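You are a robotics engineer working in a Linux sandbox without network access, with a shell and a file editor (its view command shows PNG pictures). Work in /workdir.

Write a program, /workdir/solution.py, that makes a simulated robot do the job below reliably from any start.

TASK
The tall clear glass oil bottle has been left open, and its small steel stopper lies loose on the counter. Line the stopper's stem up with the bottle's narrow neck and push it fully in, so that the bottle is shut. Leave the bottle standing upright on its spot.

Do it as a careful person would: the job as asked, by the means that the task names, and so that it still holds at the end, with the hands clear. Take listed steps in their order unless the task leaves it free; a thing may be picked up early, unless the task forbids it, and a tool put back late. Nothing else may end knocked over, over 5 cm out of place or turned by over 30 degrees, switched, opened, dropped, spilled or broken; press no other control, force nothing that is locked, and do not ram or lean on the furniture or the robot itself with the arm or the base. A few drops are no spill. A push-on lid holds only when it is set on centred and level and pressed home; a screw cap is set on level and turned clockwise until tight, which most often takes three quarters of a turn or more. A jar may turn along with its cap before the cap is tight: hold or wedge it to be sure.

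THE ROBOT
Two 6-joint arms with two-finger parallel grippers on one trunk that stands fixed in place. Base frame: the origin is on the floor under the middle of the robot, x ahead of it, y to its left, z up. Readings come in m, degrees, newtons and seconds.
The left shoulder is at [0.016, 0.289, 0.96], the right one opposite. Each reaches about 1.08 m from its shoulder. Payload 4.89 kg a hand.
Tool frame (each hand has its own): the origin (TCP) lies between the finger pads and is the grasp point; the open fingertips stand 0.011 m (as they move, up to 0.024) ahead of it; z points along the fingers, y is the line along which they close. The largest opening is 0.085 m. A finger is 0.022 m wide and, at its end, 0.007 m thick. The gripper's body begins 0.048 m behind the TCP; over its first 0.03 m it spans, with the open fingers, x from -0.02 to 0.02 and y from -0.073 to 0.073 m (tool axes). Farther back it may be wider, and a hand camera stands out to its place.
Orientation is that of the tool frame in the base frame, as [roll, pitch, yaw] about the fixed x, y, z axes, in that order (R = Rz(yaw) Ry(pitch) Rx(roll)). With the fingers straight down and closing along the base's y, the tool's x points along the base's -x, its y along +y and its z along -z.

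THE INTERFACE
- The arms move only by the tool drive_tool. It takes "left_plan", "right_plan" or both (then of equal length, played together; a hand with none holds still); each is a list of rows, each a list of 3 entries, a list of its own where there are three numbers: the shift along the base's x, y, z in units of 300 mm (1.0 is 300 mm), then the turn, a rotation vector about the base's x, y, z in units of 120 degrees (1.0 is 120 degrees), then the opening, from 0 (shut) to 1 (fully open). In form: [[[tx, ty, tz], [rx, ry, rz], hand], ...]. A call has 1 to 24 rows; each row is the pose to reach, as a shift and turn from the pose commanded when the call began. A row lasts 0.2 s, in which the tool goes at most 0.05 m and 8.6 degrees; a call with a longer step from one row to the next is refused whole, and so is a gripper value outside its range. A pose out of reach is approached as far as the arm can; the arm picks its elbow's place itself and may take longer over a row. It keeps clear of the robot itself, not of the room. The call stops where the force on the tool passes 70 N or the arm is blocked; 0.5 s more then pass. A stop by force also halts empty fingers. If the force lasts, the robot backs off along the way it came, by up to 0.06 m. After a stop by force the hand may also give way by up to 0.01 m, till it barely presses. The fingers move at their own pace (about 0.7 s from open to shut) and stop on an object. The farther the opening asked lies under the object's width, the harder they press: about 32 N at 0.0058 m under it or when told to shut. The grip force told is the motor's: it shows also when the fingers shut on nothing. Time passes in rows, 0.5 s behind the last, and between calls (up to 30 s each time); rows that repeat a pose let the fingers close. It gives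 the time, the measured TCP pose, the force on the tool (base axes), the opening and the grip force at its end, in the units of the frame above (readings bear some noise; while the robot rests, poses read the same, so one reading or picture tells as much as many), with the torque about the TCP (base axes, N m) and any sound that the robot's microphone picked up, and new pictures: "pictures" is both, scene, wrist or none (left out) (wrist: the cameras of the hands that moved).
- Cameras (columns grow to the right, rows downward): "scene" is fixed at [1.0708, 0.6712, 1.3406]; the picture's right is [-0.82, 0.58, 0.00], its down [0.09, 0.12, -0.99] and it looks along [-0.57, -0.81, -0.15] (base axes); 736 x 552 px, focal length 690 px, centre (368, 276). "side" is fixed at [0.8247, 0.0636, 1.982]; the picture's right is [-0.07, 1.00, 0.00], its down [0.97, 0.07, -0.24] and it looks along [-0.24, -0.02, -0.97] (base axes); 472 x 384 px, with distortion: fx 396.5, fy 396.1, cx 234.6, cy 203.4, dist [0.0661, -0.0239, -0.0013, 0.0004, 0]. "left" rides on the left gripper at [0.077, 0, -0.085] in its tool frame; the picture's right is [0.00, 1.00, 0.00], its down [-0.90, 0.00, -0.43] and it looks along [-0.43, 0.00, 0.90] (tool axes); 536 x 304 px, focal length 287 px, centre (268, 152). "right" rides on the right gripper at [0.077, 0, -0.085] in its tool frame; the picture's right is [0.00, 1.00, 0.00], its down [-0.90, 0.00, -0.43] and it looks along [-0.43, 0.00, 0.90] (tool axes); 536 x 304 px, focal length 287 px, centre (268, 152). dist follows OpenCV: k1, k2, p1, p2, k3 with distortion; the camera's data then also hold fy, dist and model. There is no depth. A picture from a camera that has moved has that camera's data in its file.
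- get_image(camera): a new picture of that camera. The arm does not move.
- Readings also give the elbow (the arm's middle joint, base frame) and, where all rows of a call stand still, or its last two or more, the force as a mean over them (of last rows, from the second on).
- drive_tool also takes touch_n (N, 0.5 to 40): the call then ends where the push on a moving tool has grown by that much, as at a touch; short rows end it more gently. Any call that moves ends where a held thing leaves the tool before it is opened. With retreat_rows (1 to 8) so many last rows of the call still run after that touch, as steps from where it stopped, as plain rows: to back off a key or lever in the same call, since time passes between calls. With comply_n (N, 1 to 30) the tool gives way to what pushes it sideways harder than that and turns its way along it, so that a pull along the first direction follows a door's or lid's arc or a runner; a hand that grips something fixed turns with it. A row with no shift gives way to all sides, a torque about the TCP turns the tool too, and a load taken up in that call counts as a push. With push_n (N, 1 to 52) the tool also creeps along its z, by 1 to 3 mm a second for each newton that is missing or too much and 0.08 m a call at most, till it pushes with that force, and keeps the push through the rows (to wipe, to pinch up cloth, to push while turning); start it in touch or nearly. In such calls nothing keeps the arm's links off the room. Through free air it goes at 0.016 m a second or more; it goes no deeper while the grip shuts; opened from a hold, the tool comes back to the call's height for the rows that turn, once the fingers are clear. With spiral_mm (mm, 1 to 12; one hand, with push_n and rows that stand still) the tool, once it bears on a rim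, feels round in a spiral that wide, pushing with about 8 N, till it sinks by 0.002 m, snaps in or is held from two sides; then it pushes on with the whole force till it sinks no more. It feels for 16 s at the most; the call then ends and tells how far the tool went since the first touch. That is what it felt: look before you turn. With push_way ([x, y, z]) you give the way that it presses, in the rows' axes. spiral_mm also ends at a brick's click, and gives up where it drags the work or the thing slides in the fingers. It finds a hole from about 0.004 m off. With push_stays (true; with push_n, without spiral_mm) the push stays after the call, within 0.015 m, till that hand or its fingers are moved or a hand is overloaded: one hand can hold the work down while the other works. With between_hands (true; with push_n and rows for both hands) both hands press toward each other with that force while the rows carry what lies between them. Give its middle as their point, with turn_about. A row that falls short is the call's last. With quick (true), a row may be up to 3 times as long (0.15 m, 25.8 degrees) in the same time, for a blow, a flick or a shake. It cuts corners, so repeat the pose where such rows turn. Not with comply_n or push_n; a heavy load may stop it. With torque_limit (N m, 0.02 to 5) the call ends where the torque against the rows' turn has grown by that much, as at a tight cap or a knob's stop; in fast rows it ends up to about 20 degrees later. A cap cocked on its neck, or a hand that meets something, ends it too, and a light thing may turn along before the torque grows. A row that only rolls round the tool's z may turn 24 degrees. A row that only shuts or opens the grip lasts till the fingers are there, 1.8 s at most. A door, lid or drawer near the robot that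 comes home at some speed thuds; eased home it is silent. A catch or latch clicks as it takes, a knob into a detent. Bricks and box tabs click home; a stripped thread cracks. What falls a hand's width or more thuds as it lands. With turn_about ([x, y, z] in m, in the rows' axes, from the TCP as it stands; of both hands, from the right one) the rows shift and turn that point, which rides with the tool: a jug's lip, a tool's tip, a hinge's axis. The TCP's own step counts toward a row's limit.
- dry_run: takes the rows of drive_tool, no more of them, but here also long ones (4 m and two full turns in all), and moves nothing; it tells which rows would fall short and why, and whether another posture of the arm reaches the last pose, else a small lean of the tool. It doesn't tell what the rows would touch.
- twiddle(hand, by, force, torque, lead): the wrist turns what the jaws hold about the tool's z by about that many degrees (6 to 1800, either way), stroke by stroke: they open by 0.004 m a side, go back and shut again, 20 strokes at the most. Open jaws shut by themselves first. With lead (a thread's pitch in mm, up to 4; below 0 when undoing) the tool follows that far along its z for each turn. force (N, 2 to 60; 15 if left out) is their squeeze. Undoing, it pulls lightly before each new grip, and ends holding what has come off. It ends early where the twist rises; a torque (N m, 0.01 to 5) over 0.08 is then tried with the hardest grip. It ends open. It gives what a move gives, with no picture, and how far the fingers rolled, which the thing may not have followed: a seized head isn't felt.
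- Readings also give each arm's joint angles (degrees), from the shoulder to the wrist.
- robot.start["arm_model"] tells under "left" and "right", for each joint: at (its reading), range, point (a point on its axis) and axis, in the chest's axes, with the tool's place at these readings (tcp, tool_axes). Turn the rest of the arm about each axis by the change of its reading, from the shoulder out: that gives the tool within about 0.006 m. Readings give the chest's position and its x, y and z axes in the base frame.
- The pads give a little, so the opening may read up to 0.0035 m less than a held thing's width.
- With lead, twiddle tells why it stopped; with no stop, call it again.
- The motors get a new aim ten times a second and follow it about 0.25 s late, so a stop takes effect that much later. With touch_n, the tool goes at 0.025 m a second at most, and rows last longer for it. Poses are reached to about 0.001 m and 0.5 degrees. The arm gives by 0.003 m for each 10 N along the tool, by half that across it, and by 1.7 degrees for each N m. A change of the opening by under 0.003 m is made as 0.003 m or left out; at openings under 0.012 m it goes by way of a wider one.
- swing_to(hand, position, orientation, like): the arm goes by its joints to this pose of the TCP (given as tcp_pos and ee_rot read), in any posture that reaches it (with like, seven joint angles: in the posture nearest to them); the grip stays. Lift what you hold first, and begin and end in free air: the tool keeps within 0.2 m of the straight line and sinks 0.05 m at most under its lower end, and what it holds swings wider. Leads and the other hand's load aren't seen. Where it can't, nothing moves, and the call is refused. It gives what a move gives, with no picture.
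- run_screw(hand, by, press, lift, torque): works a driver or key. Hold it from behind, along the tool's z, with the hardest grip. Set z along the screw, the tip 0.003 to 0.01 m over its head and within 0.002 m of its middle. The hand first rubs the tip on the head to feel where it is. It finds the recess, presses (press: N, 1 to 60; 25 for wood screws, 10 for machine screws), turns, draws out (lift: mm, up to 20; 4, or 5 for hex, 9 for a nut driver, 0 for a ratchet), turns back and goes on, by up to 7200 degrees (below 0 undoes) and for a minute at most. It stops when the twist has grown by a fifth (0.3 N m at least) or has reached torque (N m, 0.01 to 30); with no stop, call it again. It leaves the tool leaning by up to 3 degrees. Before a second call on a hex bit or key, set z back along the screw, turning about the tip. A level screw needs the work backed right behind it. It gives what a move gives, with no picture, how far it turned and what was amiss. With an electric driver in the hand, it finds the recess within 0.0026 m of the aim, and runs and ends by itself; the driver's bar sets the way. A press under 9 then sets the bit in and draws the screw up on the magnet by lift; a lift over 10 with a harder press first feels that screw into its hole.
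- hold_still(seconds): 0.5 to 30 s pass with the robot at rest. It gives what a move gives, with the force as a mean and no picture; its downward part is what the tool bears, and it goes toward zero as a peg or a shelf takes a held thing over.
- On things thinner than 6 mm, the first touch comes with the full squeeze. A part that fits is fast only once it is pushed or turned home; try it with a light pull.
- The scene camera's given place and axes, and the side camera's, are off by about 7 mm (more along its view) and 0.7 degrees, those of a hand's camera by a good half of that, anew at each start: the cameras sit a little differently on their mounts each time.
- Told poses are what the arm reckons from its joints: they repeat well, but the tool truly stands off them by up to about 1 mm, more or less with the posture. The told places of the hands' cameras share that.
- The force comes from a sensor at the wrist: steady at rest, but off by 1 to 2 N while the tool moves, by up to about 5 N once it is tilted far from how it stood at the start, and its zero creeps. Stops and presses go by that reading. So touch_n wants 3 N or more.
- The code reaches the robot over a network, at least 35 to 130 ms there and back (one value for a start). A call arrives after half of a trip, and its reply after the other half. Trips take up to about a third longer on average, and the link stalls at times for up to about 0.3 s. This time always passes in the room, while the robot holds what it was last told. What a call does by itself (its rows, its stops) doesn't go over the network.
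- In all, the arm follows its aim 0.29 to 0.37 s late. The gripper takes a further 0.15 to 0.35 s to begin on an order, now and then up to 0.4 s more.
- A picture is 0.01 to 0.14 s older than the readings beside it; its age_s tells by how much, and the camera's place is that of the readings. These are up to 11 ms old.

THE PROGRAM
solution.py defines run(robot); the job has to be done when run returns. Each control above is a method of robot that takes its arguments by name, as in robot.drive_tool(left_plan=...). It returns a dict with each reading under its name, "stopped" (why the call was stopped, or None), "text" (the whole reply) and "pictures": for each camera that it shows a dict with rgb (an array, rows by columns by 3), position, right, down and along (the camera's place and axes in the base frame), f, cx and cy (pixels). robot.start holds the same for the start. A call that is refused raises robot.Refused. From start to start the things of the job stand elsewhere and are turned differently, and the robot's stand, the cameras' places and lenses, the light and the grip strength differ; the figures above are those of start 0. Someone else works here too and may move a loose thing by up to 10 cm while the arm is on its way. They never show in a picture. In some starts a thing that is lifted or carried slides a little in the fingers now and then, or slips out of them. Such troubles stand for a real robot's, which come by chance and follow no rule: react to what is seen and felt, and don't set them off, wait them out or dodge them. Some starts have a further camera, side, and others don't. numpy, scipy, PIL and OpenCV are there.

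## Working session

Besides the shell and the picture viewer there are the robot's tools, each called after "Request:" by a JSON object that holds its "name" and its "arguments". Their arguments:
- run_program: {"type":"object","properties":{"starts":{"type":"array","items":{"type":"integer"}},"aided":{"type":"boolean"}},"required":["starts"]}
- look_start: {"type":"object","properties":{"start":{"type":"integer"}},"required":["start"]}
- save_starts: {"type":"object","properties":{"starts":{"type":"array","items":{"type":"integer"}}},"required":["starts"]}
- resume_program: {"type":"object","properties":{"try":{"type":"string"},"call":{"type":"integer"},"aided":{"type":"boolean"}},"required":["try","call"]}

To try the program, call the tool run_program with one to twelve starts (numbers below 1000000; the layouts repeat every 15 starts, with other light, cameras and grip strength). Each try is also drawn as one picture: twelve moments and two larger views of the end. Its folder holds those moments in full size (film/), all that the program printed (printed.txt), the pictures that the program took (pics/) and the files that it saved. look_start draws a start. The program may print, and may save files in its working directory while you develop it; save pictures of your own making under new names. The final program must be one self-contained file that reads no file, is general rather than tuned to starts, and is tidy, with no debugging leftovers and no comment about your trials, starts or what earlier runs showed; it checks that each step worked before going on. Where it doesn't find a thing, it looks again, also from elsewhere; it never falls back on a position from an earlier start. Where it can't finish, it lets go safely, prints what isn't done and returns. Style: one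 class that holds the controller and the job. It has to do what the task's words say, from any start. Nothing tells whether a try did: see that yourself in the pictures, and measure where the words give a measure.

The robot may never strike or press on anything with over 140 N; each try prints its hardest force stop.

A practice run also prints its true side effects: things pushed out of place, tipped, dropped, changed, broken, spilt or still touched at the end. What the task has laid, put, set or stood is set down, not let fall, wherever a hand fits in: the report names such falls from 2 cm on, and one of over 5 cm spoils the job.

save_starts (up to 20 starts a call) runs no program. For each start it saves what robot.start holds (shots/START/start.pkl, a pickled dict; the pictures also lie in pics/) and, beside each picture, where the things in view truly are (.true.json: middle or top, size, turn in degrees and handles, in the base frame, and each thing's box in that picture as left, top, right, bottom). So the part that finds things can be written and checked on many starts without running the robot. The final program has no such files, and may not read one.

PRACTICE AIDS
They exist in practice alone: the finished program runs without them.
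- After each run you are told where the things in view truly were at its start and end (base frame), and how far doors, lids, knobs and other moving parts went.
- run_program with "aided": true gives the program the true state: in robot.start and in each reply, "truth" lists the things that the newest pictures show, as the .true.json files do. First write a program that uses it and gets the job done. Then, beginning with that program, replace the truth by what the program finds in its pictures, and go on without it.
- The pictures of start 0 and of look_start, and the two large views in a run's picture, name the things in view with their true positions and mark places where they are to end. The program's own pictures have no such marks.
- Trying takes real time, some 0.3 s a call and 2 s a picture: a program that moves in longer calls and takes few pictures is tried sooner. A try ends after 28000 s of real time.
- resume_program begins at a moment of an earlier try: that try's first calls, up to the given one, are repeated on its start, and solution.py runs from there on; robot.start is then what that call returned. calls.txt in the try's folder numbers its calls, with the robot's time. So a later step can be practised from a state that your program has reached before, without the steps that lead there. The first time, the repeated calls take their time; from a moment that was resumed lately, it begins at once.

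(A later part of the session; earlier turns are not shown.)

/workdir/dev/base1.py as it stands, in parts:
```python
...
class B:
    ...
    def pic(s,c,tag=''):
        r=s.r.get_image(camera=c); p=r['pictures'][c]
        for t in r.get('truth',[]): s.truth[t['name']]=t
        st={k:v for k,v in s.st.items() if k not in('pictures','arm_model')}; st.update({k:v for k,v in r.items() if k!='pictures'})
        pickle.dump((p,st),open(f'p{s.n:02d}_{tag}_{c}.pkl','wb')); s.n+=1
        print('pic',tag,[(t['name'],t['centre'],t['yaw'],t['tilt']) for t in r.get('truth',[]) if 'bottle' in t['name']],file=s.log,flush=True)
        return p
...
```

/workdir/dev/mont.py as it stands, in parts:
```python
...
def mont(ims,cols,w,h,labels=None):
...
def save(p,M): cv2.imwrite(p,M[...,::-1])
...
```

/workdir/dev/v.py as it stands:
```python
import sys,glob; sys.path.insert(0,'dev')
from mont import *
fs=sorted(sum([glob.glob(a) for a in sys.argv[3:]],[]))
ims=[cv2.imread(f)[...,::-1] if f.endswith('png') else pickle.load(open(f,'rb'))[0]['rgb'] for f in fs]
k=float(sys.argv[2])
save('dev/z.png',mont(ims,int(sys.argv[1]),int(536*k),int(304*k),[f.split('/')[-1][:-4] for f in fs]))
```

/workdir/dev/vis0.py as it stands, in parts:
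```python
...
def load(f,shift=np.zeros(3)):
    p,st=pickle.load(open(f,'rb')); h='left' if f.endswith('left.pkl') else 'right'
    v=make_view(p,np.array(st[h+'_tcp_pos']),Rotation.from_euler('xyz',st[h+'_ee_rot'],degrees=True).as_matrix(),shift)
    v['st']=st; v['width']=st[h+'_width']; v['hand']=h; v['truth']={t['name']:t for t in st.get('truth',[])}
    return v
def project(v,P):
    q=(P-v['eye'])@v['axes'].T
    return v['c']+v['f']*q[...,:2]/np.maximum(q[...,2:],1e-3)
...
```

```bash
cd /workdir; ls runs/006_start1 runs/007_start7; python3 dev/v.py 4 0.9 'runs/007_start8/p*.pkl'; python3 -c "
import pickle
d=pickle.load(open('shots/0/start.pkl','rb'))
print(d.keys()); print(d['arm_model'])
p,st=pickle.load(open('runs/007_start8/p04_close_left.pkl','rb'))
print({k:v for k,v in p.items() if k!='rgb'}); print(st)
"
```

```text
runs/006_start1:
calls.txt
film
film.png
log.txt
p00_survey_right.pkl
p01_survey_left.pkl
p02_search_left.pkl
p03_near_left.pkl
p04_close_left.pkl
p05_at_left.pkl
p06_grip_left.pkl
p07_lift_left.pkl
p08_lift_left.pkl
p09_lift_left.pkl
p10_hover_left.pkl
p11_align_right.pkl
p12_align_right.pkl
p13_low_right.pkl
p14_pressed_right.pkl
p15_done_right.pkl
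p16_done_left.pkl
pics
printed.txt
solution.py

runs/007_start7:
calls.txt
film
film.png
log.txt
p00_survey_right.pkl
p01_survey_left.pkl
p02_search_left.pkl
p03_near_left.pkl
p04_close_left.pkl
p05_at_left.pkl
p06_grip_left.pkl
p07_lift_left.pkl
p08_lift_left.pkl
p09_lost_left.pkl
p10_lost_scene.pkl
p11_lost_side.pkl
p12_lost_left.pkl
pics
printed.txt
solution.py
dict_keys(['stopped', 'text', 'time', 'left_tcp_pos', 'left_ee_rot', 'left_ft_force', 'left_torque', 'left_width', 'left_grip_force', 'left_joint angles', 'left_elbow', 'right_tcp_pos', 'right_ee_rot', 'right_ft_force', 'right_torque', 'right_width', 'right_grip_force', 'right_joint angles', 'right_elbow', 'chest position', 'chest axes', 'pictures', 'arm_model'])
{'left': {'at': [18.78, -15.29, 0.0, 80.42, 65.07, 90.04, 18.74], 'range': [[-170.0, 170.0], [-95.0, 112.0], [0.0, 0.0], [2.0, 164.0], [-66.0, 273.0], [-170.0, 170.0], [-175.0, 175.0]], 'point': [[0.06, 0.42, 0.0], [0.0156, 0.2893, 0.0], [0.0156, 0.2893, 0.0], [-0.0484, 0.4494, 0.41], [0.2884, 0.335, 0.5748], [0.2475, 0.2147, 0.5748], [0.3421, 0.1826, 0.4747]], 'axis': [[0.0, 0.0, -1.0], [0.3219, 0.9468, 0.0], [0.0, 0.0, 0.0], [0.3219, 0.9468, 0.0], [-0.3219, -0.9468, 0.0], [0.9468, -0.3219, -0.0011], [0.0009, -0.001, 1.0]], 'slides': [False, False, False, False, False, False, False], 'tcp': [0.342, 0.1828, 0.3326], 'tool_axes': [[-1.0, 0.0006, 0.0009], [0.0006, 1.0, 0.001], [-0.0009, 0.001, -1.0]]}, 'right': {'at': [27.5, -2.68, 0.0, 63.65, 61.01, 90.0, 27.51], 'range': [[-170.0, 170.0], [-95.0, 112.0], [0.0, 0.0], [2.0, 164.0], [-66.0, 273.0], [-170.0, 170.0], [-175.0, 175.0]], 'point': [[0.06, -0.42, 0.0], [-0.0037, -0.2976, 0.0], [-0.0037, -0.2976, 0.0], [0.0391, -0.423, 0.4245], [0.3431, -0.2647, 0.6148], [0.2845, -0.1521, 0.6148], [0.3732, -0.1059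, 0.5149]], 'axis': [[0.0, 0.0, 1.0], [-0.4618, 0.887, 0.0], [0.0, 0.0, 0.0], [-0.4618, 0.887, 0.0], [0.4618, -0.887, 0.0], [-0.887, -0.4618, -0.0007], [0.0007, 0.0003, -1.0]], 'slides': [False, False, False, False, False, False, False], 'tcp': [0.3733, -0.1058, 0.3728], 'tool_axes': [[-1.0, 0.0002, -0.0007], [0.0002, 1.0, 0.0003], [0.0007, 0.0003, -1.0]]}}
{'position': array([ 0.7998, -0.0197,  1.0844]), 'right': array([-0.7094, -0.7048,  0.0015]), 'down': array([-0.6144,  0.6174, -0.4912]), 'along': array([ 0.3453, -0.3493, -0.8711]), 'f': 286.9, 'cx': 268.0, 'cy': 152.0, 'age_s': 0.047}
{'stopped': None, 'text': 'taken', 'time': 12.9, 'left_tcp_pos': [0.8165, -0.0365, 0.9721], 'left_ee_rot': [179.9, -55.0, -45.2], 'left_ft_force': [-1.5, -0.3, 1.8], 'left_torque': [0.2, 0.07, 0.2], 'left_width': 0.0644, 'left_grip_force': 0.0, 'left_joint angles': [15.9, 44.7, 0.0, 81.0, 176.9, 66.3, 162.2], 'left_elbow': [0.3461, 0.3308, 1.2618], 'right_tcp_pos': [0.5001, -0.2502, 1.15], 'right_ee_rot': [1.2, -80.1, -146.1], 'right_ft_force': [-5.3, 9.6, 5.1], 'right_torque': [-0.19, 0.8, -1.45], 'right_width': 0.0853, 'right_grip_force': 0.0, 'right_joint angles': [-25.2, -27.0, 0.0, 137.4, 39.9, -31.1, 16.7], 'right_elbow': [-0.112, -0.3311, 1.3391], "left joints allow a turn about the tool's z of": [330.0, -10.0], 'chest position': [-0.0002, 0.0, 0.9599], 'chest axes': [[1.0, 0.0, 0.0], [0.0, 1.0, 0.0], [0.0, 0.0, 1.0]], 'truth': [{'name': 'glass oil bottle', 'centre': [0.868, 0.06, 1.048], 'size': [0.062, 0.062, 0.268], 'yaw': 160.0, 'tilt': 0, 'foot_top_z': [0.914, 1.182]}, {'name': 'oil bottle stopper', 'centre': [0.85, -0.07, 0.946], 'size': [0.03, 0.03, 0.063], 'yaw': -90.0, 'tilt': 0, 'foot_top_z': [0.914, 0.977]}, {'name': 'cutlery drawer', 'centre': [0.915, 0.07, 0.743], 'handles':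 [[0.679, 0.07, 0.762]], 'moves': 'slides', 'axis': [-1.0, 0.0, 0.0], 'now': 0.0, 'shut_open': [0.0, 0.42]}, {'name': 'kitchen scale tare button', 'centre': [0.999, -0.285, 0.933], 'handles': [[0.999, -0.285, 0.935]], 'moves': 'slides', 'axis': [0.0, 0.0, -1.0], 'now': -0.0, 'shut_open': [0.0, 0.002]}, {'name': 'cooling rack', 'centre': [1.105, 0.11, 0.923], 'size': [0.4, 0.26, 0.018], 'yaw': -90.0, 'tilt': 0, 'foot_top_z': [0.914, 0.932]}, {'name': 'kitchen scale', 'centre': [1.085, -0.23, 0.923], 'size': [0.17, 0.22, 0.018], 'yaw': -90.0, 'tilt': 0, 'foot_top_z': [0.914, 0.932]}], 'taken': ''}
```

View /workdir/dev/z.png

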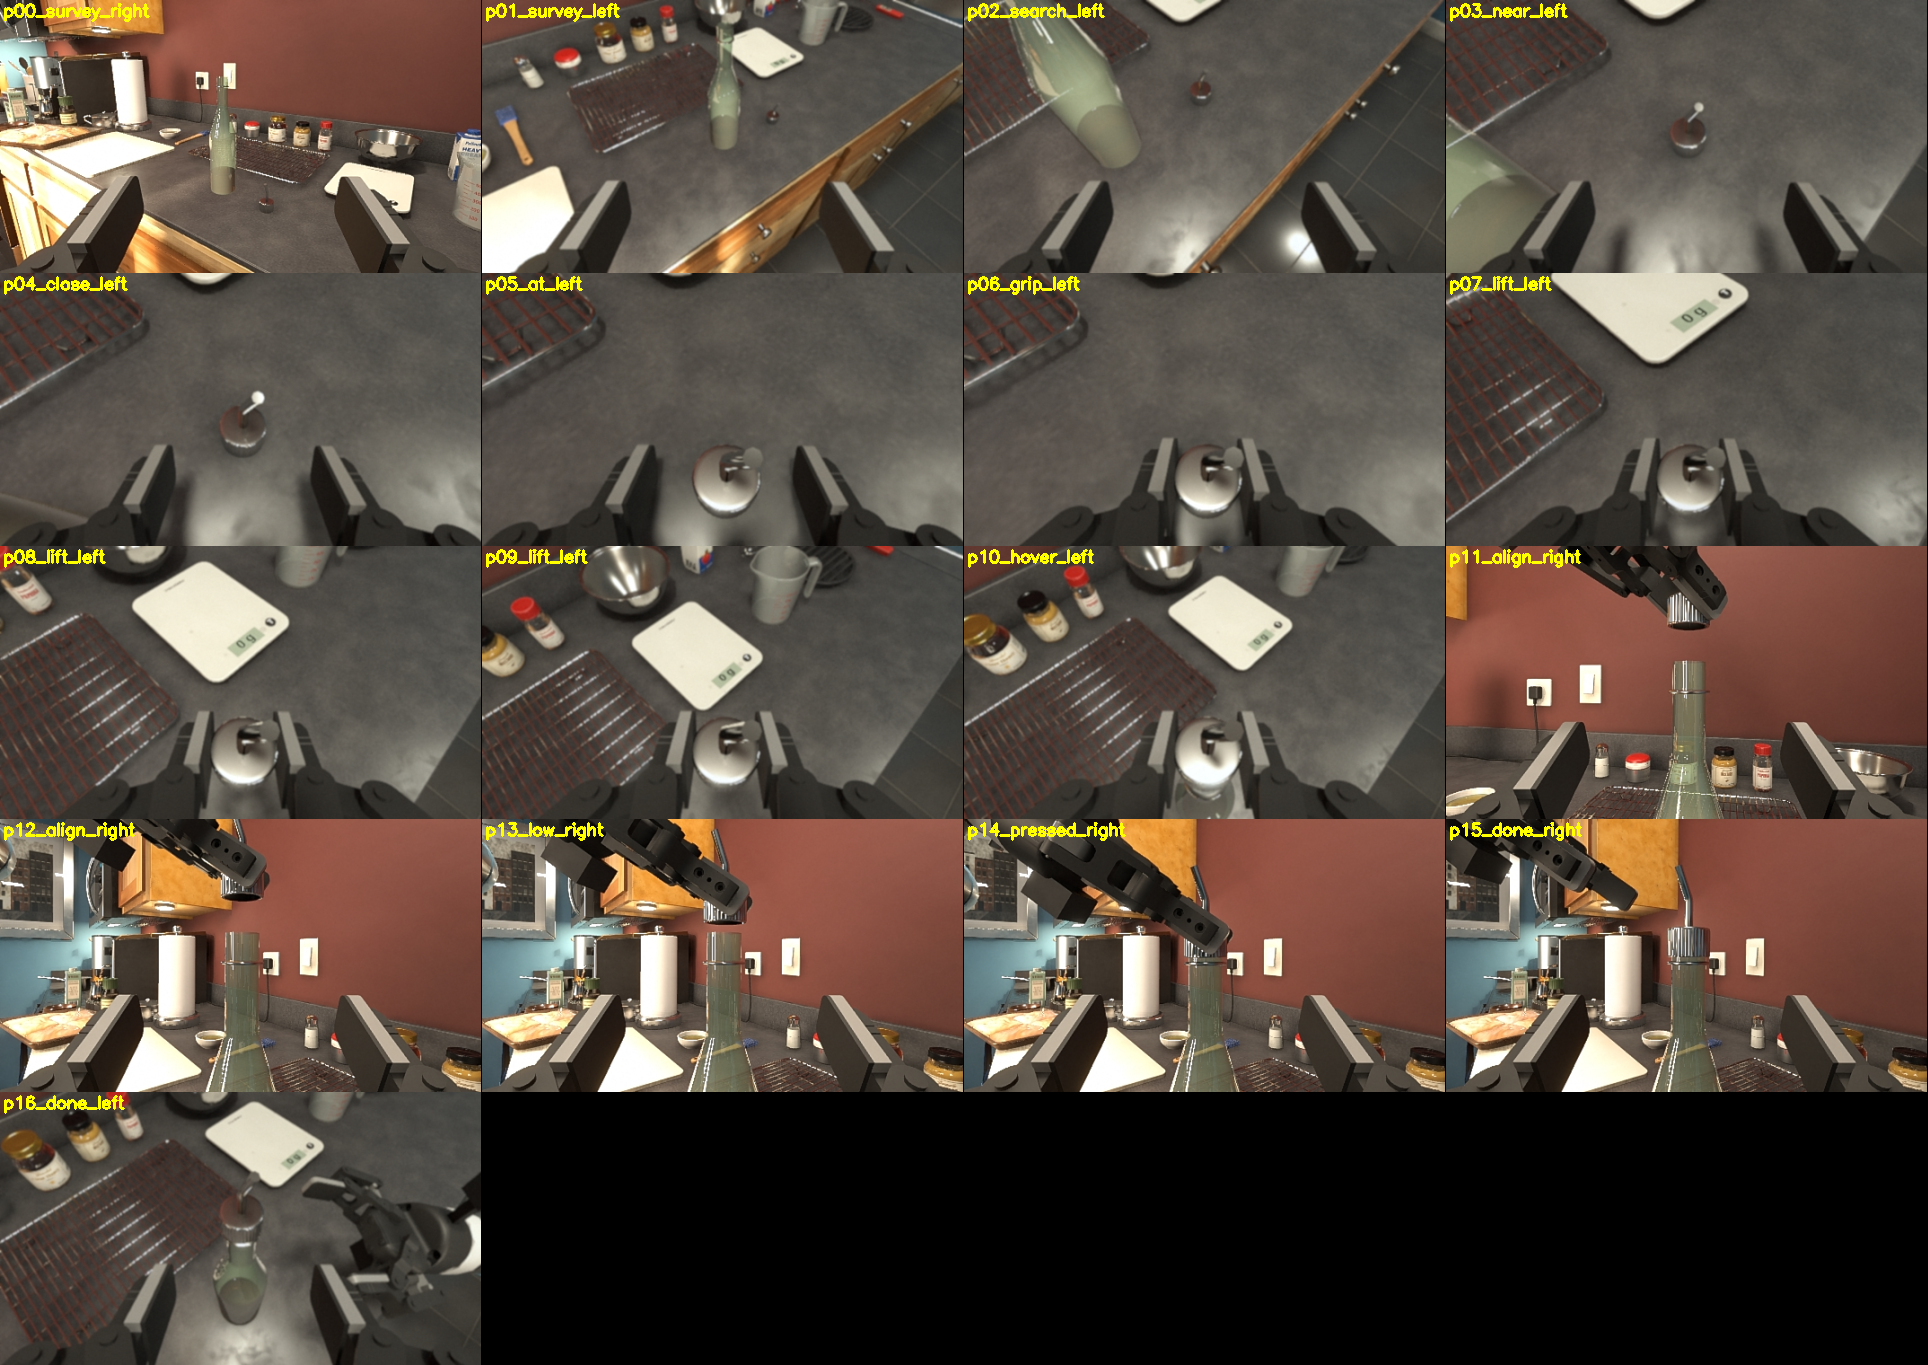

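```bash
cd /workdir; grep -H LOST -A1 runs/*/printed.txt | cut -c1-330; cat > dev/z.py <<'E'
import sys; sys.path.insert(0,'dev')
from vis0 import *; from mont import mont,save
ims=[]
for r in ['006_start1','006_start2','007_start8','007_start9']:
    v=load(glob.glob(f'runs/{r}/p00*.pkl')[0]); b=np.array(v['truth']['glass oil bottle']['centre'])
    uv=project(v,b).astype(int); ims.append(cv2.resize(v['rgb'][max(uv[1]-80,0):uv[1]+80,uv[0]-40:uv[0]+40],None,fx=5,fy=5,interpolation=cv2.INTER_CUBIC))
save('dev/z.png',mont(ims,4,400,800))
E
python3 dev/z.py
```

```text
runs/007_start0/printed.txt:6 0 9 0|6 0 8 0|6 0 8 0|LOST 22.3 [0.846, -0.0655, 1.2365]
runs/007_start0/printed.txt-{'name': 'oil bottle stopper', 'centre': [0.851, -0.07, 1.145], 'size': [0.03, 0.03, 0.063], 'yaw': -90.0, 'tilt': 0, 'foot_top_z': [1.114, 1.177]}
--
runs/007_start5/printed.txt:6 0 9 0|6 0 9 0|6 0 9 0|6 0 9 0|LOST 24.3 [0.8589, 0.044, 1.2335]
runs/007_start5/printed.txt-{'name': 'oil bottle stopper', 'centre': [0.85, -0.07, 1.246], 'size': [0.03, 0.03, 0.063], 'yaw': -90.0, 'tilt': 0, 'foot_top_z': [1.214, 1.277]}
--
runs/007_start7/printed.txt:6 0 9 0|6 0 9 0|6 0 8 0|LOST 20.6 [0.8453, -0.0652, 1.1961]
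runs/007_start7/printed.txt-{'name': 'oil bottle stopper', 'centre': [0.928, 0.011, 0.928], 'size': [0.03, 0.03, 0.063], 'yaw': -155.0, 'tilt': 95, 'foot_top_z': [0.908, 0.948]}
--
runs/008_start45/printed.txt:0 0 -6 0|LOST 8.8 [0.81, -0.0904, 1.0301] stopped in row 6 (right hand): the held thing left the tool; the commanded pose is now the measured one
```

View /workdir/dev/z.png

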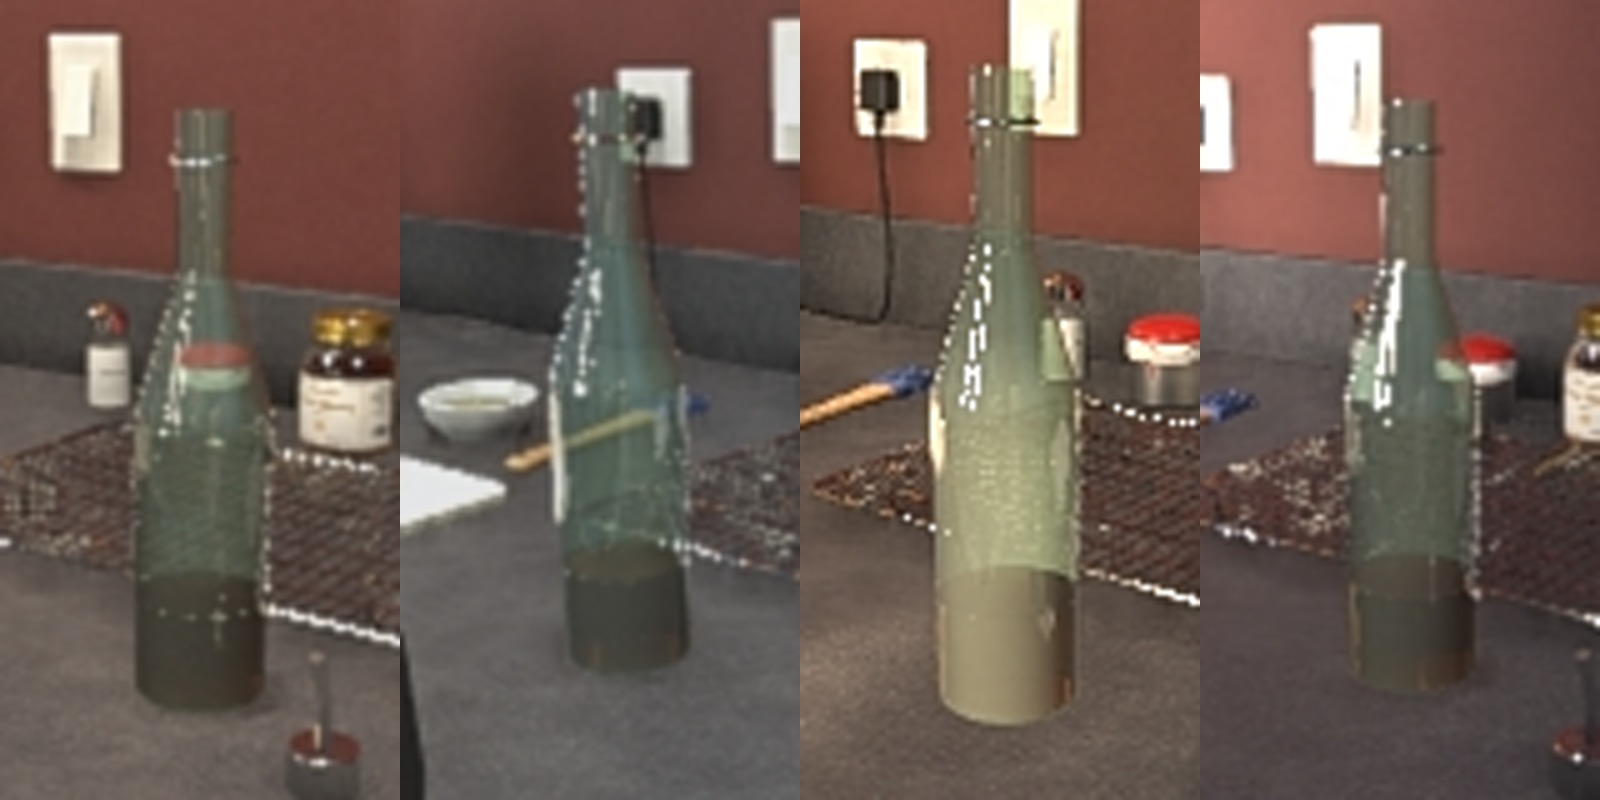

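```bash
cd /workdir; cat > dev/vis.py <<'E'
import numpy as np, cv2, pickle, glob
from types import SimpleNamespace
from scipy.spatial.transform import Rotation
UP=np.array([0,0,1.])
COUNTER=0.914
HEIGHT=0.268
PROFILE=np.array([(0.0,0.031),(0.135,0.031),(0.205,0.0115),(HEIGHT,0.0115)])
def unit(v): return v/np.maximum(np.linalg.norm(v,axis=-1,keepdims=True),1e-9)
def make_view(pic,tcp=None,R=None,shift=np.zeros(3)):
    tone=np.log(pic['rgb'].astype(np.float32)+20)
    return SimpleNamespace(rgb=pic['rgb'],tone=tone,eye=np.array(pic['position'])+(R@shift if R is not None else 0),axes=np.array([pic['right'],pic['down'],pic['along']]),
        focal=np.array([pic['f'],pic.get('fy',pic['f'])]),centre=np.array([pic['cx'],pic['cy']])-0.5,dist=pic.get('dist'),tcp=tcp,R=R,slopes={})
def project(v,P):
    q=(P-v.eye)@v.axes.T
    n=q[...,:2]/np.maximum(q[...,2:],1e-3)
    if v.dist is not None:
        r2=np.minimum(np.sum(n*n,-1,keepdims=True),1.5); n=n*(1+v.dist[0]*r2+v.dist[1]*r2*r2)
    return v.centre+v.focal*n
def sample(img,uv):
    uv=uv.astype(np.float32)
    return cv2.remap(img,uv[...,0],uv[...,1],cv2.INTER_LINEAR)
def edges(v,P,T,blur):
    if blur not in v.slopes:
        s=cv2.GaussianBlur(v.tone,(0,0),blur)
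        v.slopes[blur]=[cv2.Sobel(s,cv2.CV_32F,*o,scale=blur/8) for o in((1,0),(0,1))]
    uv=project(v,P); t=unit(project(v,P+1e-3*T)-uv).astype(np.float32)
    gx,gy=(sample(g,uv) for g in v.slopes[blur])
    across=np.linalg.norm(gx*t[...,1:]-gy*t[...,:1],axis=-1); along=np.linalg.norm(gx*t[...,:1]+gy*t[...,1:],axis=-1)
    return np.log1p(np.maximum(across-along,0)/0.05)
def climb(score,start,spread,rounds=10,count=200,seed=0):
    rng=np.random.default_rng(seed); mean=np.array(start,float); cov=np.diag(np.square(spread)); best,top=mean,-np.inf
    for _ in range(rounds):
        X=rng.multivariate_normal(mean,cov,count,method='eigh'); X[0]=best; s=score(X); o=np.argsort(-s)[:count//8]
        best,top=X[o[0]],s[o[0]]
        d=X[o]-mean; cov=0.3*cov+0.7*d.T@d/len(d); mean=X[o].mean(0)
    return best,top
# ---- pads
PAD=[10.55,-11.14,42.9,49.7,10.7,-26.0,8.0]
def pads(g):
    xh,xl,yi,yo,zt,zr,zf=np.array(g)/1e3
    segs=[((xh,yi,zr),(xh,yi,zf),14),((xh,yo,zr),(xh,yo,zf),8),((xh,yi,zf),(xh,yo,zf),5),((xh,yi,zr),(xh,yo,zr),6),((xl,yi,zr+.008),(xl,yi,zt-.004),6),((xl+.004,yi,zt),(xh-.003,yi,zt),5)]
    P=[];T=[]
    for s in(1,-1):
        for a,b,n in segs:
            a=np.array(a)*[1,s,1];b=np.array(b)*[1,s,1]
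            P+=list(a+np.linspace(.1,.9,n)[:,None]*(b-a));T+=[unit(b-a)]*n
    return np.array(P),np.array(T)
def pad_score(vs,g,blur):
    P,T=pads(g)
    return lambda X: np.mean([edges(v,v.tcp+(P-X[:,None])@v.R.T,T@v.R.T,blur).mean(-1) for v in vs],0)
def calib(vs,g=PAD):
    x,s=climb(pad_score(vs,g,2.0),[0,0,0],[.0035]*3,8,400)
    return climb(pad_score(vs,g,0.8),x,[.0006]*3,8,100)
# ---- dev helpers
def load(f,shift=np.zeros(3)):
    p,st=pickle.load(open(f,'rb')); h=f[:-4].split('_')[-1]
    if h in('left','right'):
        v=make_view(p,np.array(st[h+'_tcp_pos']),Rotation.from_euler('xyz',st[h+'_ee_rot'],degrees=True).as_matrix(),shift); v.width=st[h+'_width']
    else: v=make_view(p)
    v.st=st; v.hand=h; v.truth={t['name']:t for t in st.get('truth',[])}; v.file=f
    return v
def overlay(v,P,k=4,box=None,col=(0,255,0),pad=10):
    uv=project(v,P).reshape(-1,2)
    if box is None:
        c=(uv.min(0)+uv.max(0))/2; r=min((uv.max(0)-uv.min(0)).max()/2+pad,300); c=np.clip(c,0,v.rgb.shape[1::-1]); box=[int(c[0]-r),int(c[1]-r),int(c[0]+r),int(c[1]+r)]
    im=cv2.copyMakeBorder(v.rgb,400,400,400,400,0)[max(box[1]+400,0):box[3]+400,max(box[0]+400,0):box[2]+400]
    if k>20: k=k/im.shape[0]
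    im=cv2.resize(im,None,fx=k,fy=k,interpolation=cv2.INTER_CUBIC)
    for p in (uv-box[:2]+0.5)*k: cv2.circle(im,(int(p[0]),int(p[1])),1,col,-1)
    return im
RUNS=sorted(glob.glob('runs/00[67]_*'))
def get(r,pat):
    C=pickle.load(open('dev/calib.pkl','rb'))
    return [load(f,C.get((r,f[:-4].split('_')[-1]),np.zeros(3))) for f in sorted(glob.glob(f'{r}/{pat}.pkl'))]
E
cat > dev/t_fing.py <<'E'
import sys; sys.path.insert(0,'dev')
from vis import *; from mont import mont,save
from scipy.optimize import minimize
g=PAD
K=[(r,h) for r in RUNS for h in('left','right')]
V=[[load(f) for f in sorted(glob.glob(f'{r}/p0[0-3]*_{h}.pkl'))] for r,h in K]
for it in range(3):
    C=[calib(vs,g) for vs in V]; S=np.array([c[0] for c in C])
    print('mean',(S.mean(0)*1e3).round(2),'sd',(S.std(0)*1e3).round(2),np.round([c[1] for c in C],2).min())
    if it==2: break
    r=minimize(lambda g:-np.mean([pad_score(vs,g,0.8)(s[None])[0] for vs,s in zip(V,S)]),np.array(g),method='Nelder-Mead',options=dict(maxfev=250,initial_simplex=np.array(g)+np.r_[np.zeros((1,7)),np.eye(7)*0.7]))
    g=r.x; print(r.x.round(2),r.fun)
pickle.dump(dict(zip(K,S)),open('dev/calib.pkl','wb'))
ims=[]
for vs,s in list(zip(V,S))[:8]:
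    v=vs[0]; ims.append(overlay(v,v.tcp+(pads(g)[0]-s)@v.R.T,2.5,[80,185,460,304]))
save('dev/z.png',mont(ims,2,950,298))
E
time python3 dev/t_fing.py
```

```text
mean [-0.9  -0.5   0.22] sd [2.94 2.49 3.69] 1.3
[ 10.6  -11.18  42.9   49.65  11.11 -26.16   8.29] -1.6797716617584229
mean [-0.9  -0.5   0.25] sd [2.93 2.5  3.74] 1.34
[ 10.6  -11.18  42.9   49.65  11.11 -26.16   8.29] -1.686896562576294
mean [-0.9  -0.5   0.25] sd [2.93 2.5  3.74] 1.34
real	0m26.709s
user	0m24.858s
sys	0m1.002s
```

```bash
cd /workdir; sed -i 's/^PAD=.*/PAD=[10.6,-11.2,42.9,49.65,11.1,-26.15,8.3]/' dev/vis.py; cat > dev/z.py <<'E'
import sys; sys.path.insert(0,'dev')
from vis import *; from mont import mont,save
ims=[]
a=np.linspace(0,2*np.pi,12,endpoint=False)
for r in RUNS[:8]:
    c=np.array(get(r,'p04*')[0].truth['oil bottle stopper']['centre']); c[2]=COUNTER
    P=np.concatenate([c+np.c_[.015*np.cos(a),.015*np.sin(a),0*a+h] for h in(0,.021)]+[[c+[0,0,.063]]])
    for v in get(r,'p0[2-5]*'): ims.append(overlay(v,P,240,pad=8))
save('dev/z.png',mont(ims,8,240,240))
E
python3 dev/z.py
```

```text
(no output)
```

View /workdir/dev/z.png

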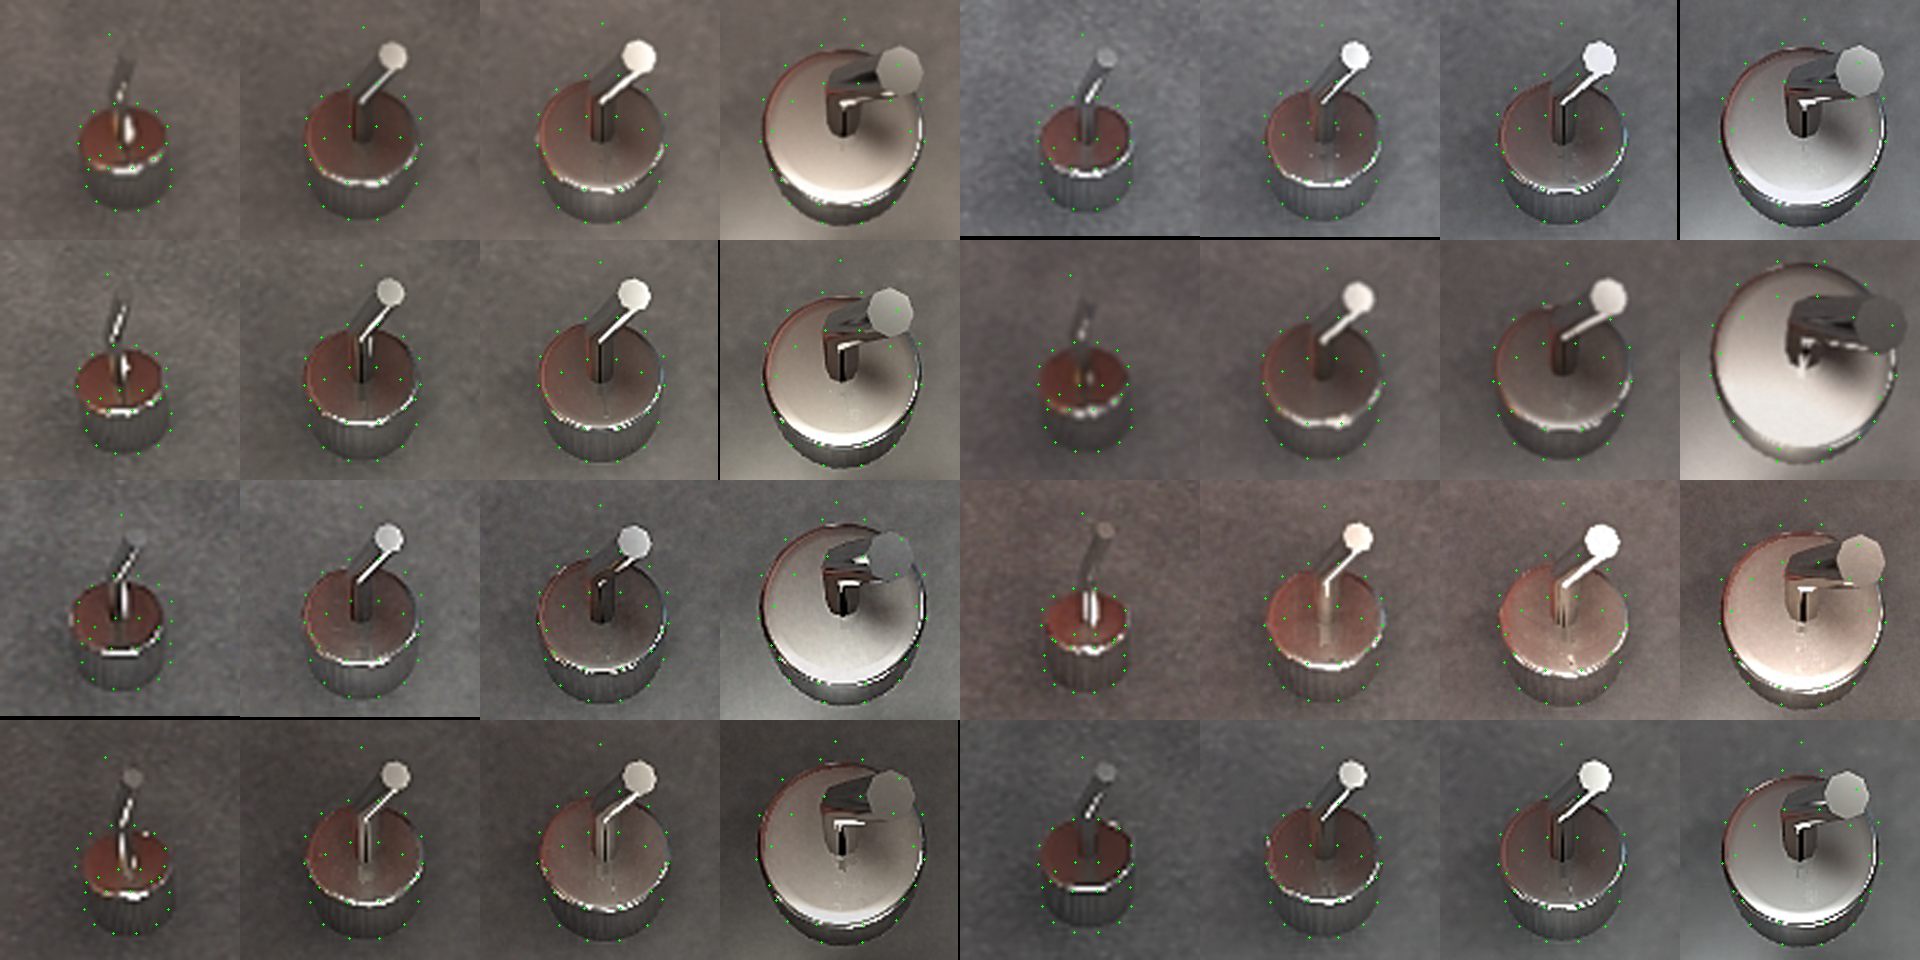

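```bash
cd /workdir; cat >> dev/vis.py <<'E'
# ---- stopper
G=dict(r=14.7,h=21.0,knee=19.0,bend=8.0,top=41.0,rs=2.6)
def tube(eye,A,B,r,n):
    t=unit(B-A)[:,None]; P=A[:,None]+np.linspace(.15,.85,n)[:,None]*(B-A)[:,None]
    e=eye-P; e=e-np.sum(e*t,-1,keepdims=True)*t; d=np.linalg.norm(e,axis=-1,keepdims=True); e=e/d
    k=np.minimum(r/d,.9); s=np.cross(t,e)*np.sqrt(1-k*k)
    P=np.concatenate([P+r*(k*e+s),P+r*(k*e-s)],1)
    return P,np.broadcast_to(t,P.shape)
def hoop(eye,C,a,r,span,n):
    e=eye-C; e=unit(e-np.sum(e*a,-1,keepdims=True)*a)[:,None]; s=np.cross(a[:,None],e)
    th=np.radians(np.linspace(-span,span,n))[:,None]
    return C[:,None]+r*(np.cos(th)*e+np.sin(th)*s),np.cos(th)*s-np.sin(th)*e
def stopper_outline(eye,C,M,g=G):
    r,h,knee,bend,top,rs=(g[k]/1e3 for k in('r','h','knee','bend','top','rs'))
    a=M[:,:,2]; face=np.sign(np.sum((eye-C)*a,-1,keepdims=True))*a*h/2; T=C+a*h/2; K=T+knee*a; E=T+top*a+bend*M[:,:,0]
    parts=[hoop(eye,C+face,a,r,172,24),hoop(eye,C-face,a,r,75,10),tube(eye,C-face,C+face,r,4),tube(eye,T,K,rs,4),tube(eye,K,E,rs,5),hoop(eye,E,unit(E-K),rs,150,6)]
    return [np.concatenate(p,1) for p in zip(*parts)]
def turn(heading,tilt,roll):
    return Rotation.from_euler('ZYZ',np.stack(np.broadcast_arrays(heading,tilt,roll),-1),degrees=True).as_matrix()
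def stopper_score(vs,C,M,blur,g=G):
    return np.mean([edges(v,*stopper_outline(v.eye,C,M,g),blur).mean(-1) for v in vs],0)
E
cat > dev/t_geo.py <<'E'
import sys; sys.path.insert(0,'dev')
from vis import *; from mont import mont,save
from scipy.optimize import minimize
V=[get(r,'p0[345]*') for r in RUNS]
g=dict(G)
def fit(vs,g):
    c=np.array(vs[1].truth['oil bottle stopper']['centre']); c[2]=COUNTER+g['h']/2e3
    x,s=climb(lambda X:stopper_score(vs,X[:,:3],turn(0,0,X[:,3]),1.5,g),[*c,-120],[.001,.001,.001,60],8,200)
    x,s=climb(lambda X:stopper_score(vs,X[:,:3],turn(0,0,X[:,3]),.8,g),x,[.0005,.0005,.0005,5],8,100)
    return x,s,x[:3]-c
for it in range(3):
    F=[fit(vs,g) for vs in V]
    D=np.array([f[2] for f in F])*1e3; print(D.mean(0).round(2),D.std(0).round(2),np.round([f[0][3] for f in F]),np.round([f[1] for f in F],2))
    def cost(p):
        gg=dict(zip(g,p)); return -np.mean([stopper_score(vs,f[0][None,:3]+[0,0,p[-1]/1e3],turn(0,0,f[0][None,3]),.8,gg)[0] for vs,f in zip(V,F)])
    p=np.array([*g.values(),0]); r=minimize(cost,p,method='Nelder-Mead',options=dict(maxfev=300,initial_simplex=p+np.r_[np.zeros((1,7)),np.eye(7)*0.7]))
    g=dict(zip(g,r.x)); print(r.x.round(2),r.fun)
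ims=[]
for vs,f in list(zip(V,F))[:8]:
    for v in vs: ims.append(overlay(v,stopper_outline(v.eye,f[0][None,:3],turn(0,0,f[0][None,3]),g)[0],300,pad=8))
save('dev/z.png',mont(ims,6,300,300))
E
time python3 dev/t_geo.py
```

```text
[-0.17 -0.43 -1.91] [0.69 0.91 1.35] [-174. -172. -179. -174. -173. -176. -176. -176. -173. -176. -173. -176.
 -173. -173. -167. -179.] [1.01 1.03 1.01 1.03 1.08 1.04 1.12 1.   0.88 0.93 0.91 1.01 1.   1.05
 0.87 0.84]
[14.71 20.11 21.55  8.28 41.09  2.81  0.2 ] -1.0238450765609741
[-0.14 -0.43 -1.24] [0.48 1.06 1.27] [-172. -174. -174. -176. -173. -182. -178. -180. -173. -170. -176. -176.
 -176. -178. -171. -179.] [1.06 1.09 1.1  1.06 1.12 1.07 1.16 1.07 0.93 0.96 0.96 1.05 1.07 1.08
 0.92 0.89]
[14.7  19.89 21.76  8.39 41.41  2.84  0.  ] -1.0386223793029785
[-0.12 -0.44 -1.12] [0.45 1.06 1.41] [-177. -175. -175. -177. -174. -173. -179. -181. -175. -171. -176. -177.
 -177. -180. -172. -179.] [1.04 1.08 1.11 1.06 1.12 1.03 1.15 1.07 0.93 0.97 0.97 1.06 1.09 1.09
 0.93 0.9 ]
[14.69 19.9  21.88  8.43 41.61  2.86 -0.08] -1.0376613140106201
real	0m28.134s
user	0m27.721s
sys	0m0.517s
```

View /workdir/dev/z.png

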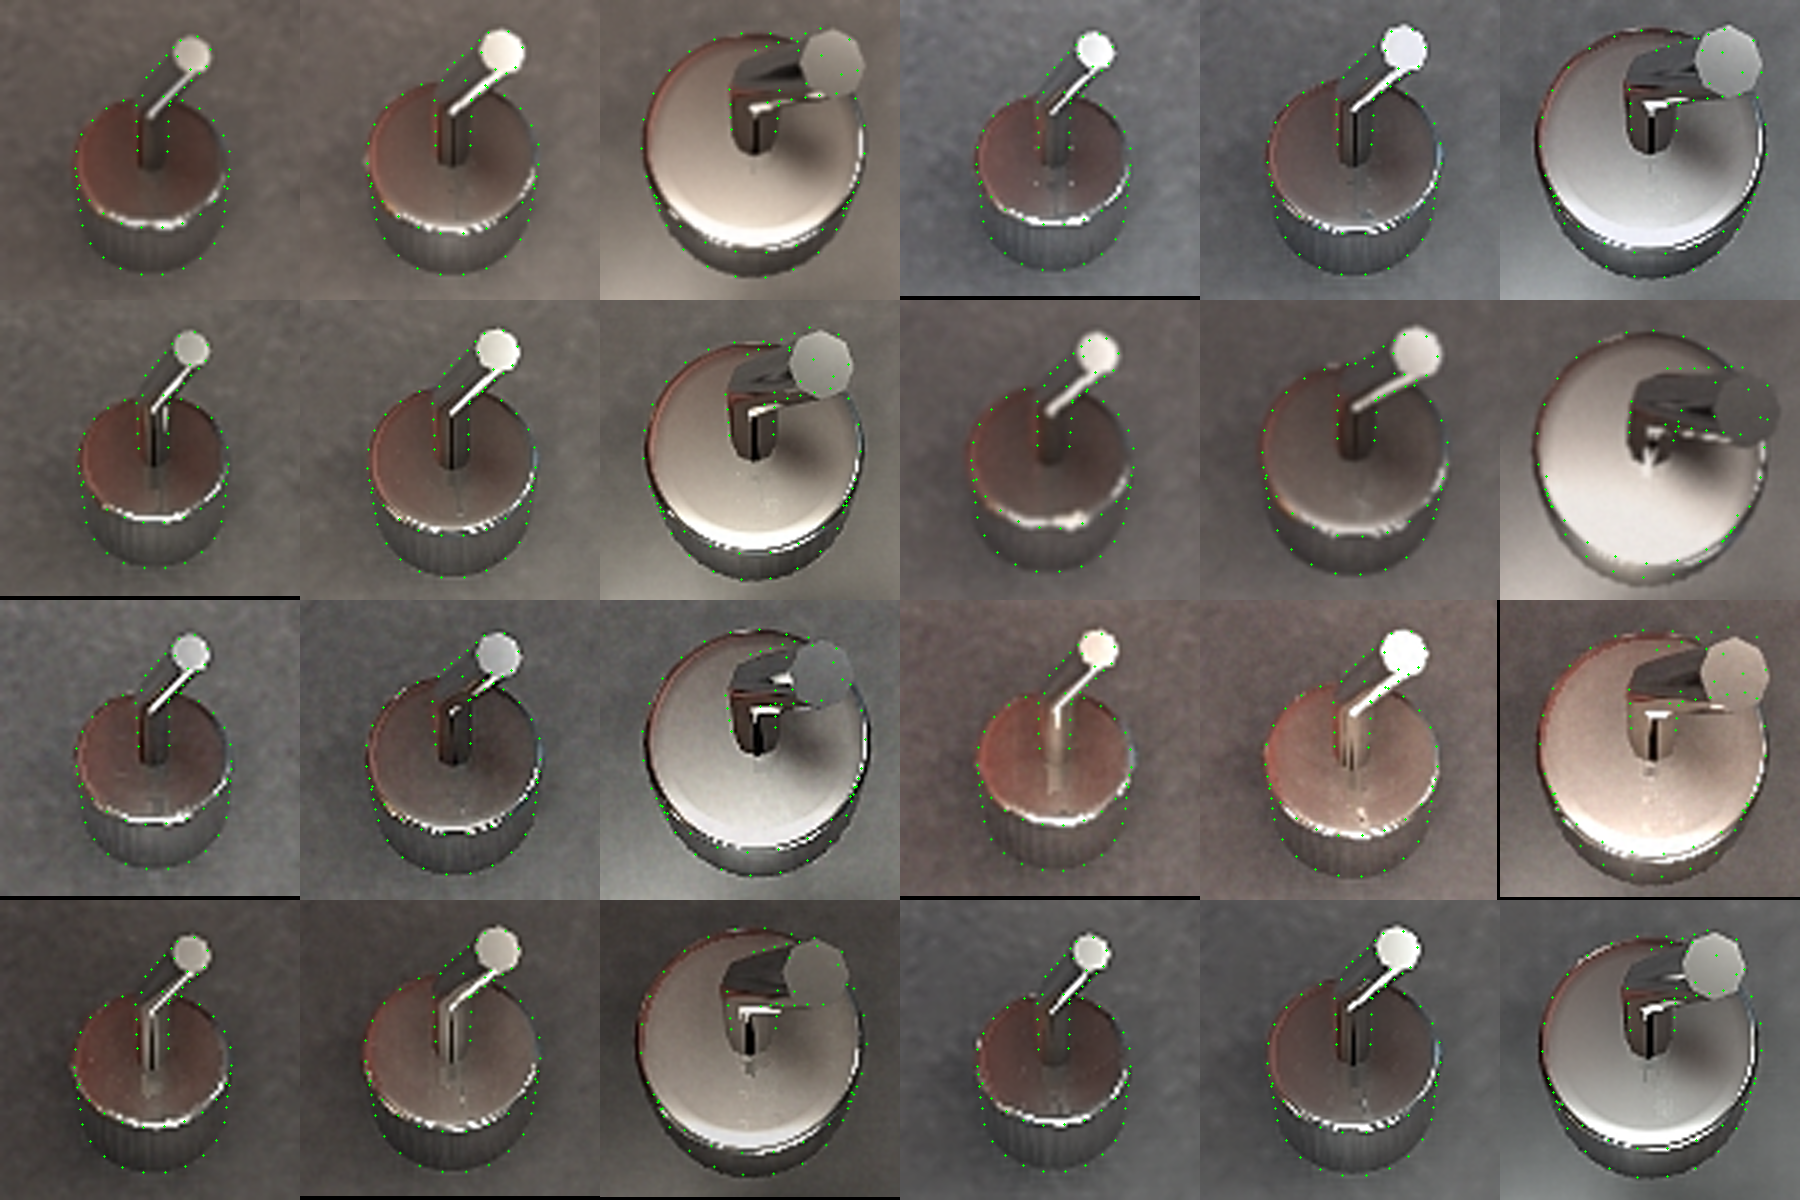

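```bash
cd /workdir; sed -i 's/^G=dict.*/G=dict(r=14.7,h=20.5,knee=21.5,bend=8.4,top=41.5,rs=2.85)/' dev/vis.py; cat >> dev/vis.py <<'E'
# ---- bottle
def tint(v):
    return cv2.GaussianBlur(v.tone[...,1]-(v.tone[...,0]+v.tone[...,2])/2,(0,0),.8)
def bottle_score(vs,F,gap,prof=PROFILE):
    z=np.linspace(.01,HEIGHT-.005,26); r=np.interp(z,*prof.T); total=0
    for v in vs:
        s=unit(np.cross(UP,F-v.eye))[:,None]; A=F[:,None]+z[:,None]*UP; g=tint(v)
        for sign in(1,-1):
            inner,outer=(sample(g,project(v,A+sign*s*(r[:,None]+d))) for d in(-gap,gap))
            total=total+np.clip(inner-outer,-.08,.08).mean(-1)/.16
    return total/len(vs)
E
cat > dev/t_bot.py <<'E'
import sys; sys.path.insert(0,'dev')
from vis import *; from mont import mont,save
import time
from scipy.optimize import minimize
x,y=np.meshgrid(np.arange(.6,1.25,.006),np.arange(-.5,.6,.006)); F=np.c_[x.ravel(),y.ravel(),0*x.ravel()+COUNTER]
V=[get(r,'p0[01]*') for r in RUNS]; B=[]
for vs in V:
    t=time.time(); s=bottle_score(vs,F,.007); b=F[s.argmax()]; far=np.linalg.norm(F-b,axis=1)>.08
    p,sc=climb(lambda X:bottle_score(vs,X,.003),b,[.004,.004,.002],6,100); B.append(p)
    tr=np.array(vs[0].truth['glass oil bottle']['centre'])-[0,0,.134]
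    print(s.max().round(2),s[far].max().round(2),sc.round(2),((p-tr)*1e3).round(1),round(time.time()-t,2))
def cost(p): 
    prof=np.array([(0,p[0]),(p[1],p[0]),(p[2],p[3]),(268,p[3])])/1e3
    return -np.mean([bottle_score(vs,b[None],.003,prof) for vs,b in zip(V,B)])
p=np.array([31,135,205,11.5]); r=minimize(cost,p,method='Nelder-Mead',options=dict(maxfev=100,initial_simplex=p+np.r_[np.zeros((1,4)),np.diag([1,8,8,1])])); print(r.x,r.fun)
E
time python3 dev/t_bot.py
```

```text
0.83 0.43 0.65 [ 1.6  1.4 -7.7] 0.41
0.81 0.47 0.64 [ 1.1 -0.4 -0.7] 0.35
0.86 0.49 0.66 [ 2.   0.7 -7.2] 0.35
0.8 0.47 0.63 [ 0.8  0.8 -7.6] 0.34
0.8 0.47 0.63 [ 2.8  3.6 -7.8] 0.34
0.91 0.47 0.77 [-3.7  0.8  0.2] 0.35
0.91 0.49 0.78 [-5.4  0.9 -3.8] 0.35
0.82 0.45 0.67 [-3.5  0.4 -2.4] 0.37
0.95 0.47 0.8 [-1.3 -0.8 -6.4] 0.37
0.79 0.48 0.6 [-3.9 -3.5 -1.5] 0.37
0.81 0.49 0.64 [-2.2  3.  -6.7] 0.38
0.85 0.45 0.66 [ 1.8  0.3 -3.7] 0.41
0.82 0.51 0.7 [-3.4  1.3  4.9] 0.4
0.92 0.5 0.79 [ 5.8 -3.7 -2.7] 0.37
0.93 0.48 0.77 [ 1.6 -0.4 -4.7] 0.34
0.89 0.46 0.75 [ 1.2 -1.7 -2.5] 0.34
[ 29.1679795  142.26647065 200.97116143  11.55245086] -0.7170035243034363
real	0m8.559s
user	0m8.019s
sys	0m0.961s
```

```bash
cd /workdir; sed -i 's/^PROFILE=.*/PROFILE=np.array([(0.0,0.030),(0.14,0.030),(0.202,0.0115),(HEIGHT,0.0115)])/' dev/vis.py; cat > dev/z.py <<'E'
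import sys; sys.path.insert(0,'dev')
from vis import *; from mont import mont,save
ims=[]
for r in RUNS:
    vs=get(r,'p1[1235]*_right')
    if len(vs)<4: continue
    for v in vs:
        b=np.array(v.truth['glass oil bottle']['centre'])+[0,0,.134]; u=project(v,b+[0,0,.012]).astype(int)
        ims.append(overlay(v,b[None],3,[u[0]-40,u[1]-80,u[0]+40,u[1]+80]))
save('dev/z.png',mont(ims[:24],8,240,480))
E
python3 dev/z.py
```

```text
(no output)
```

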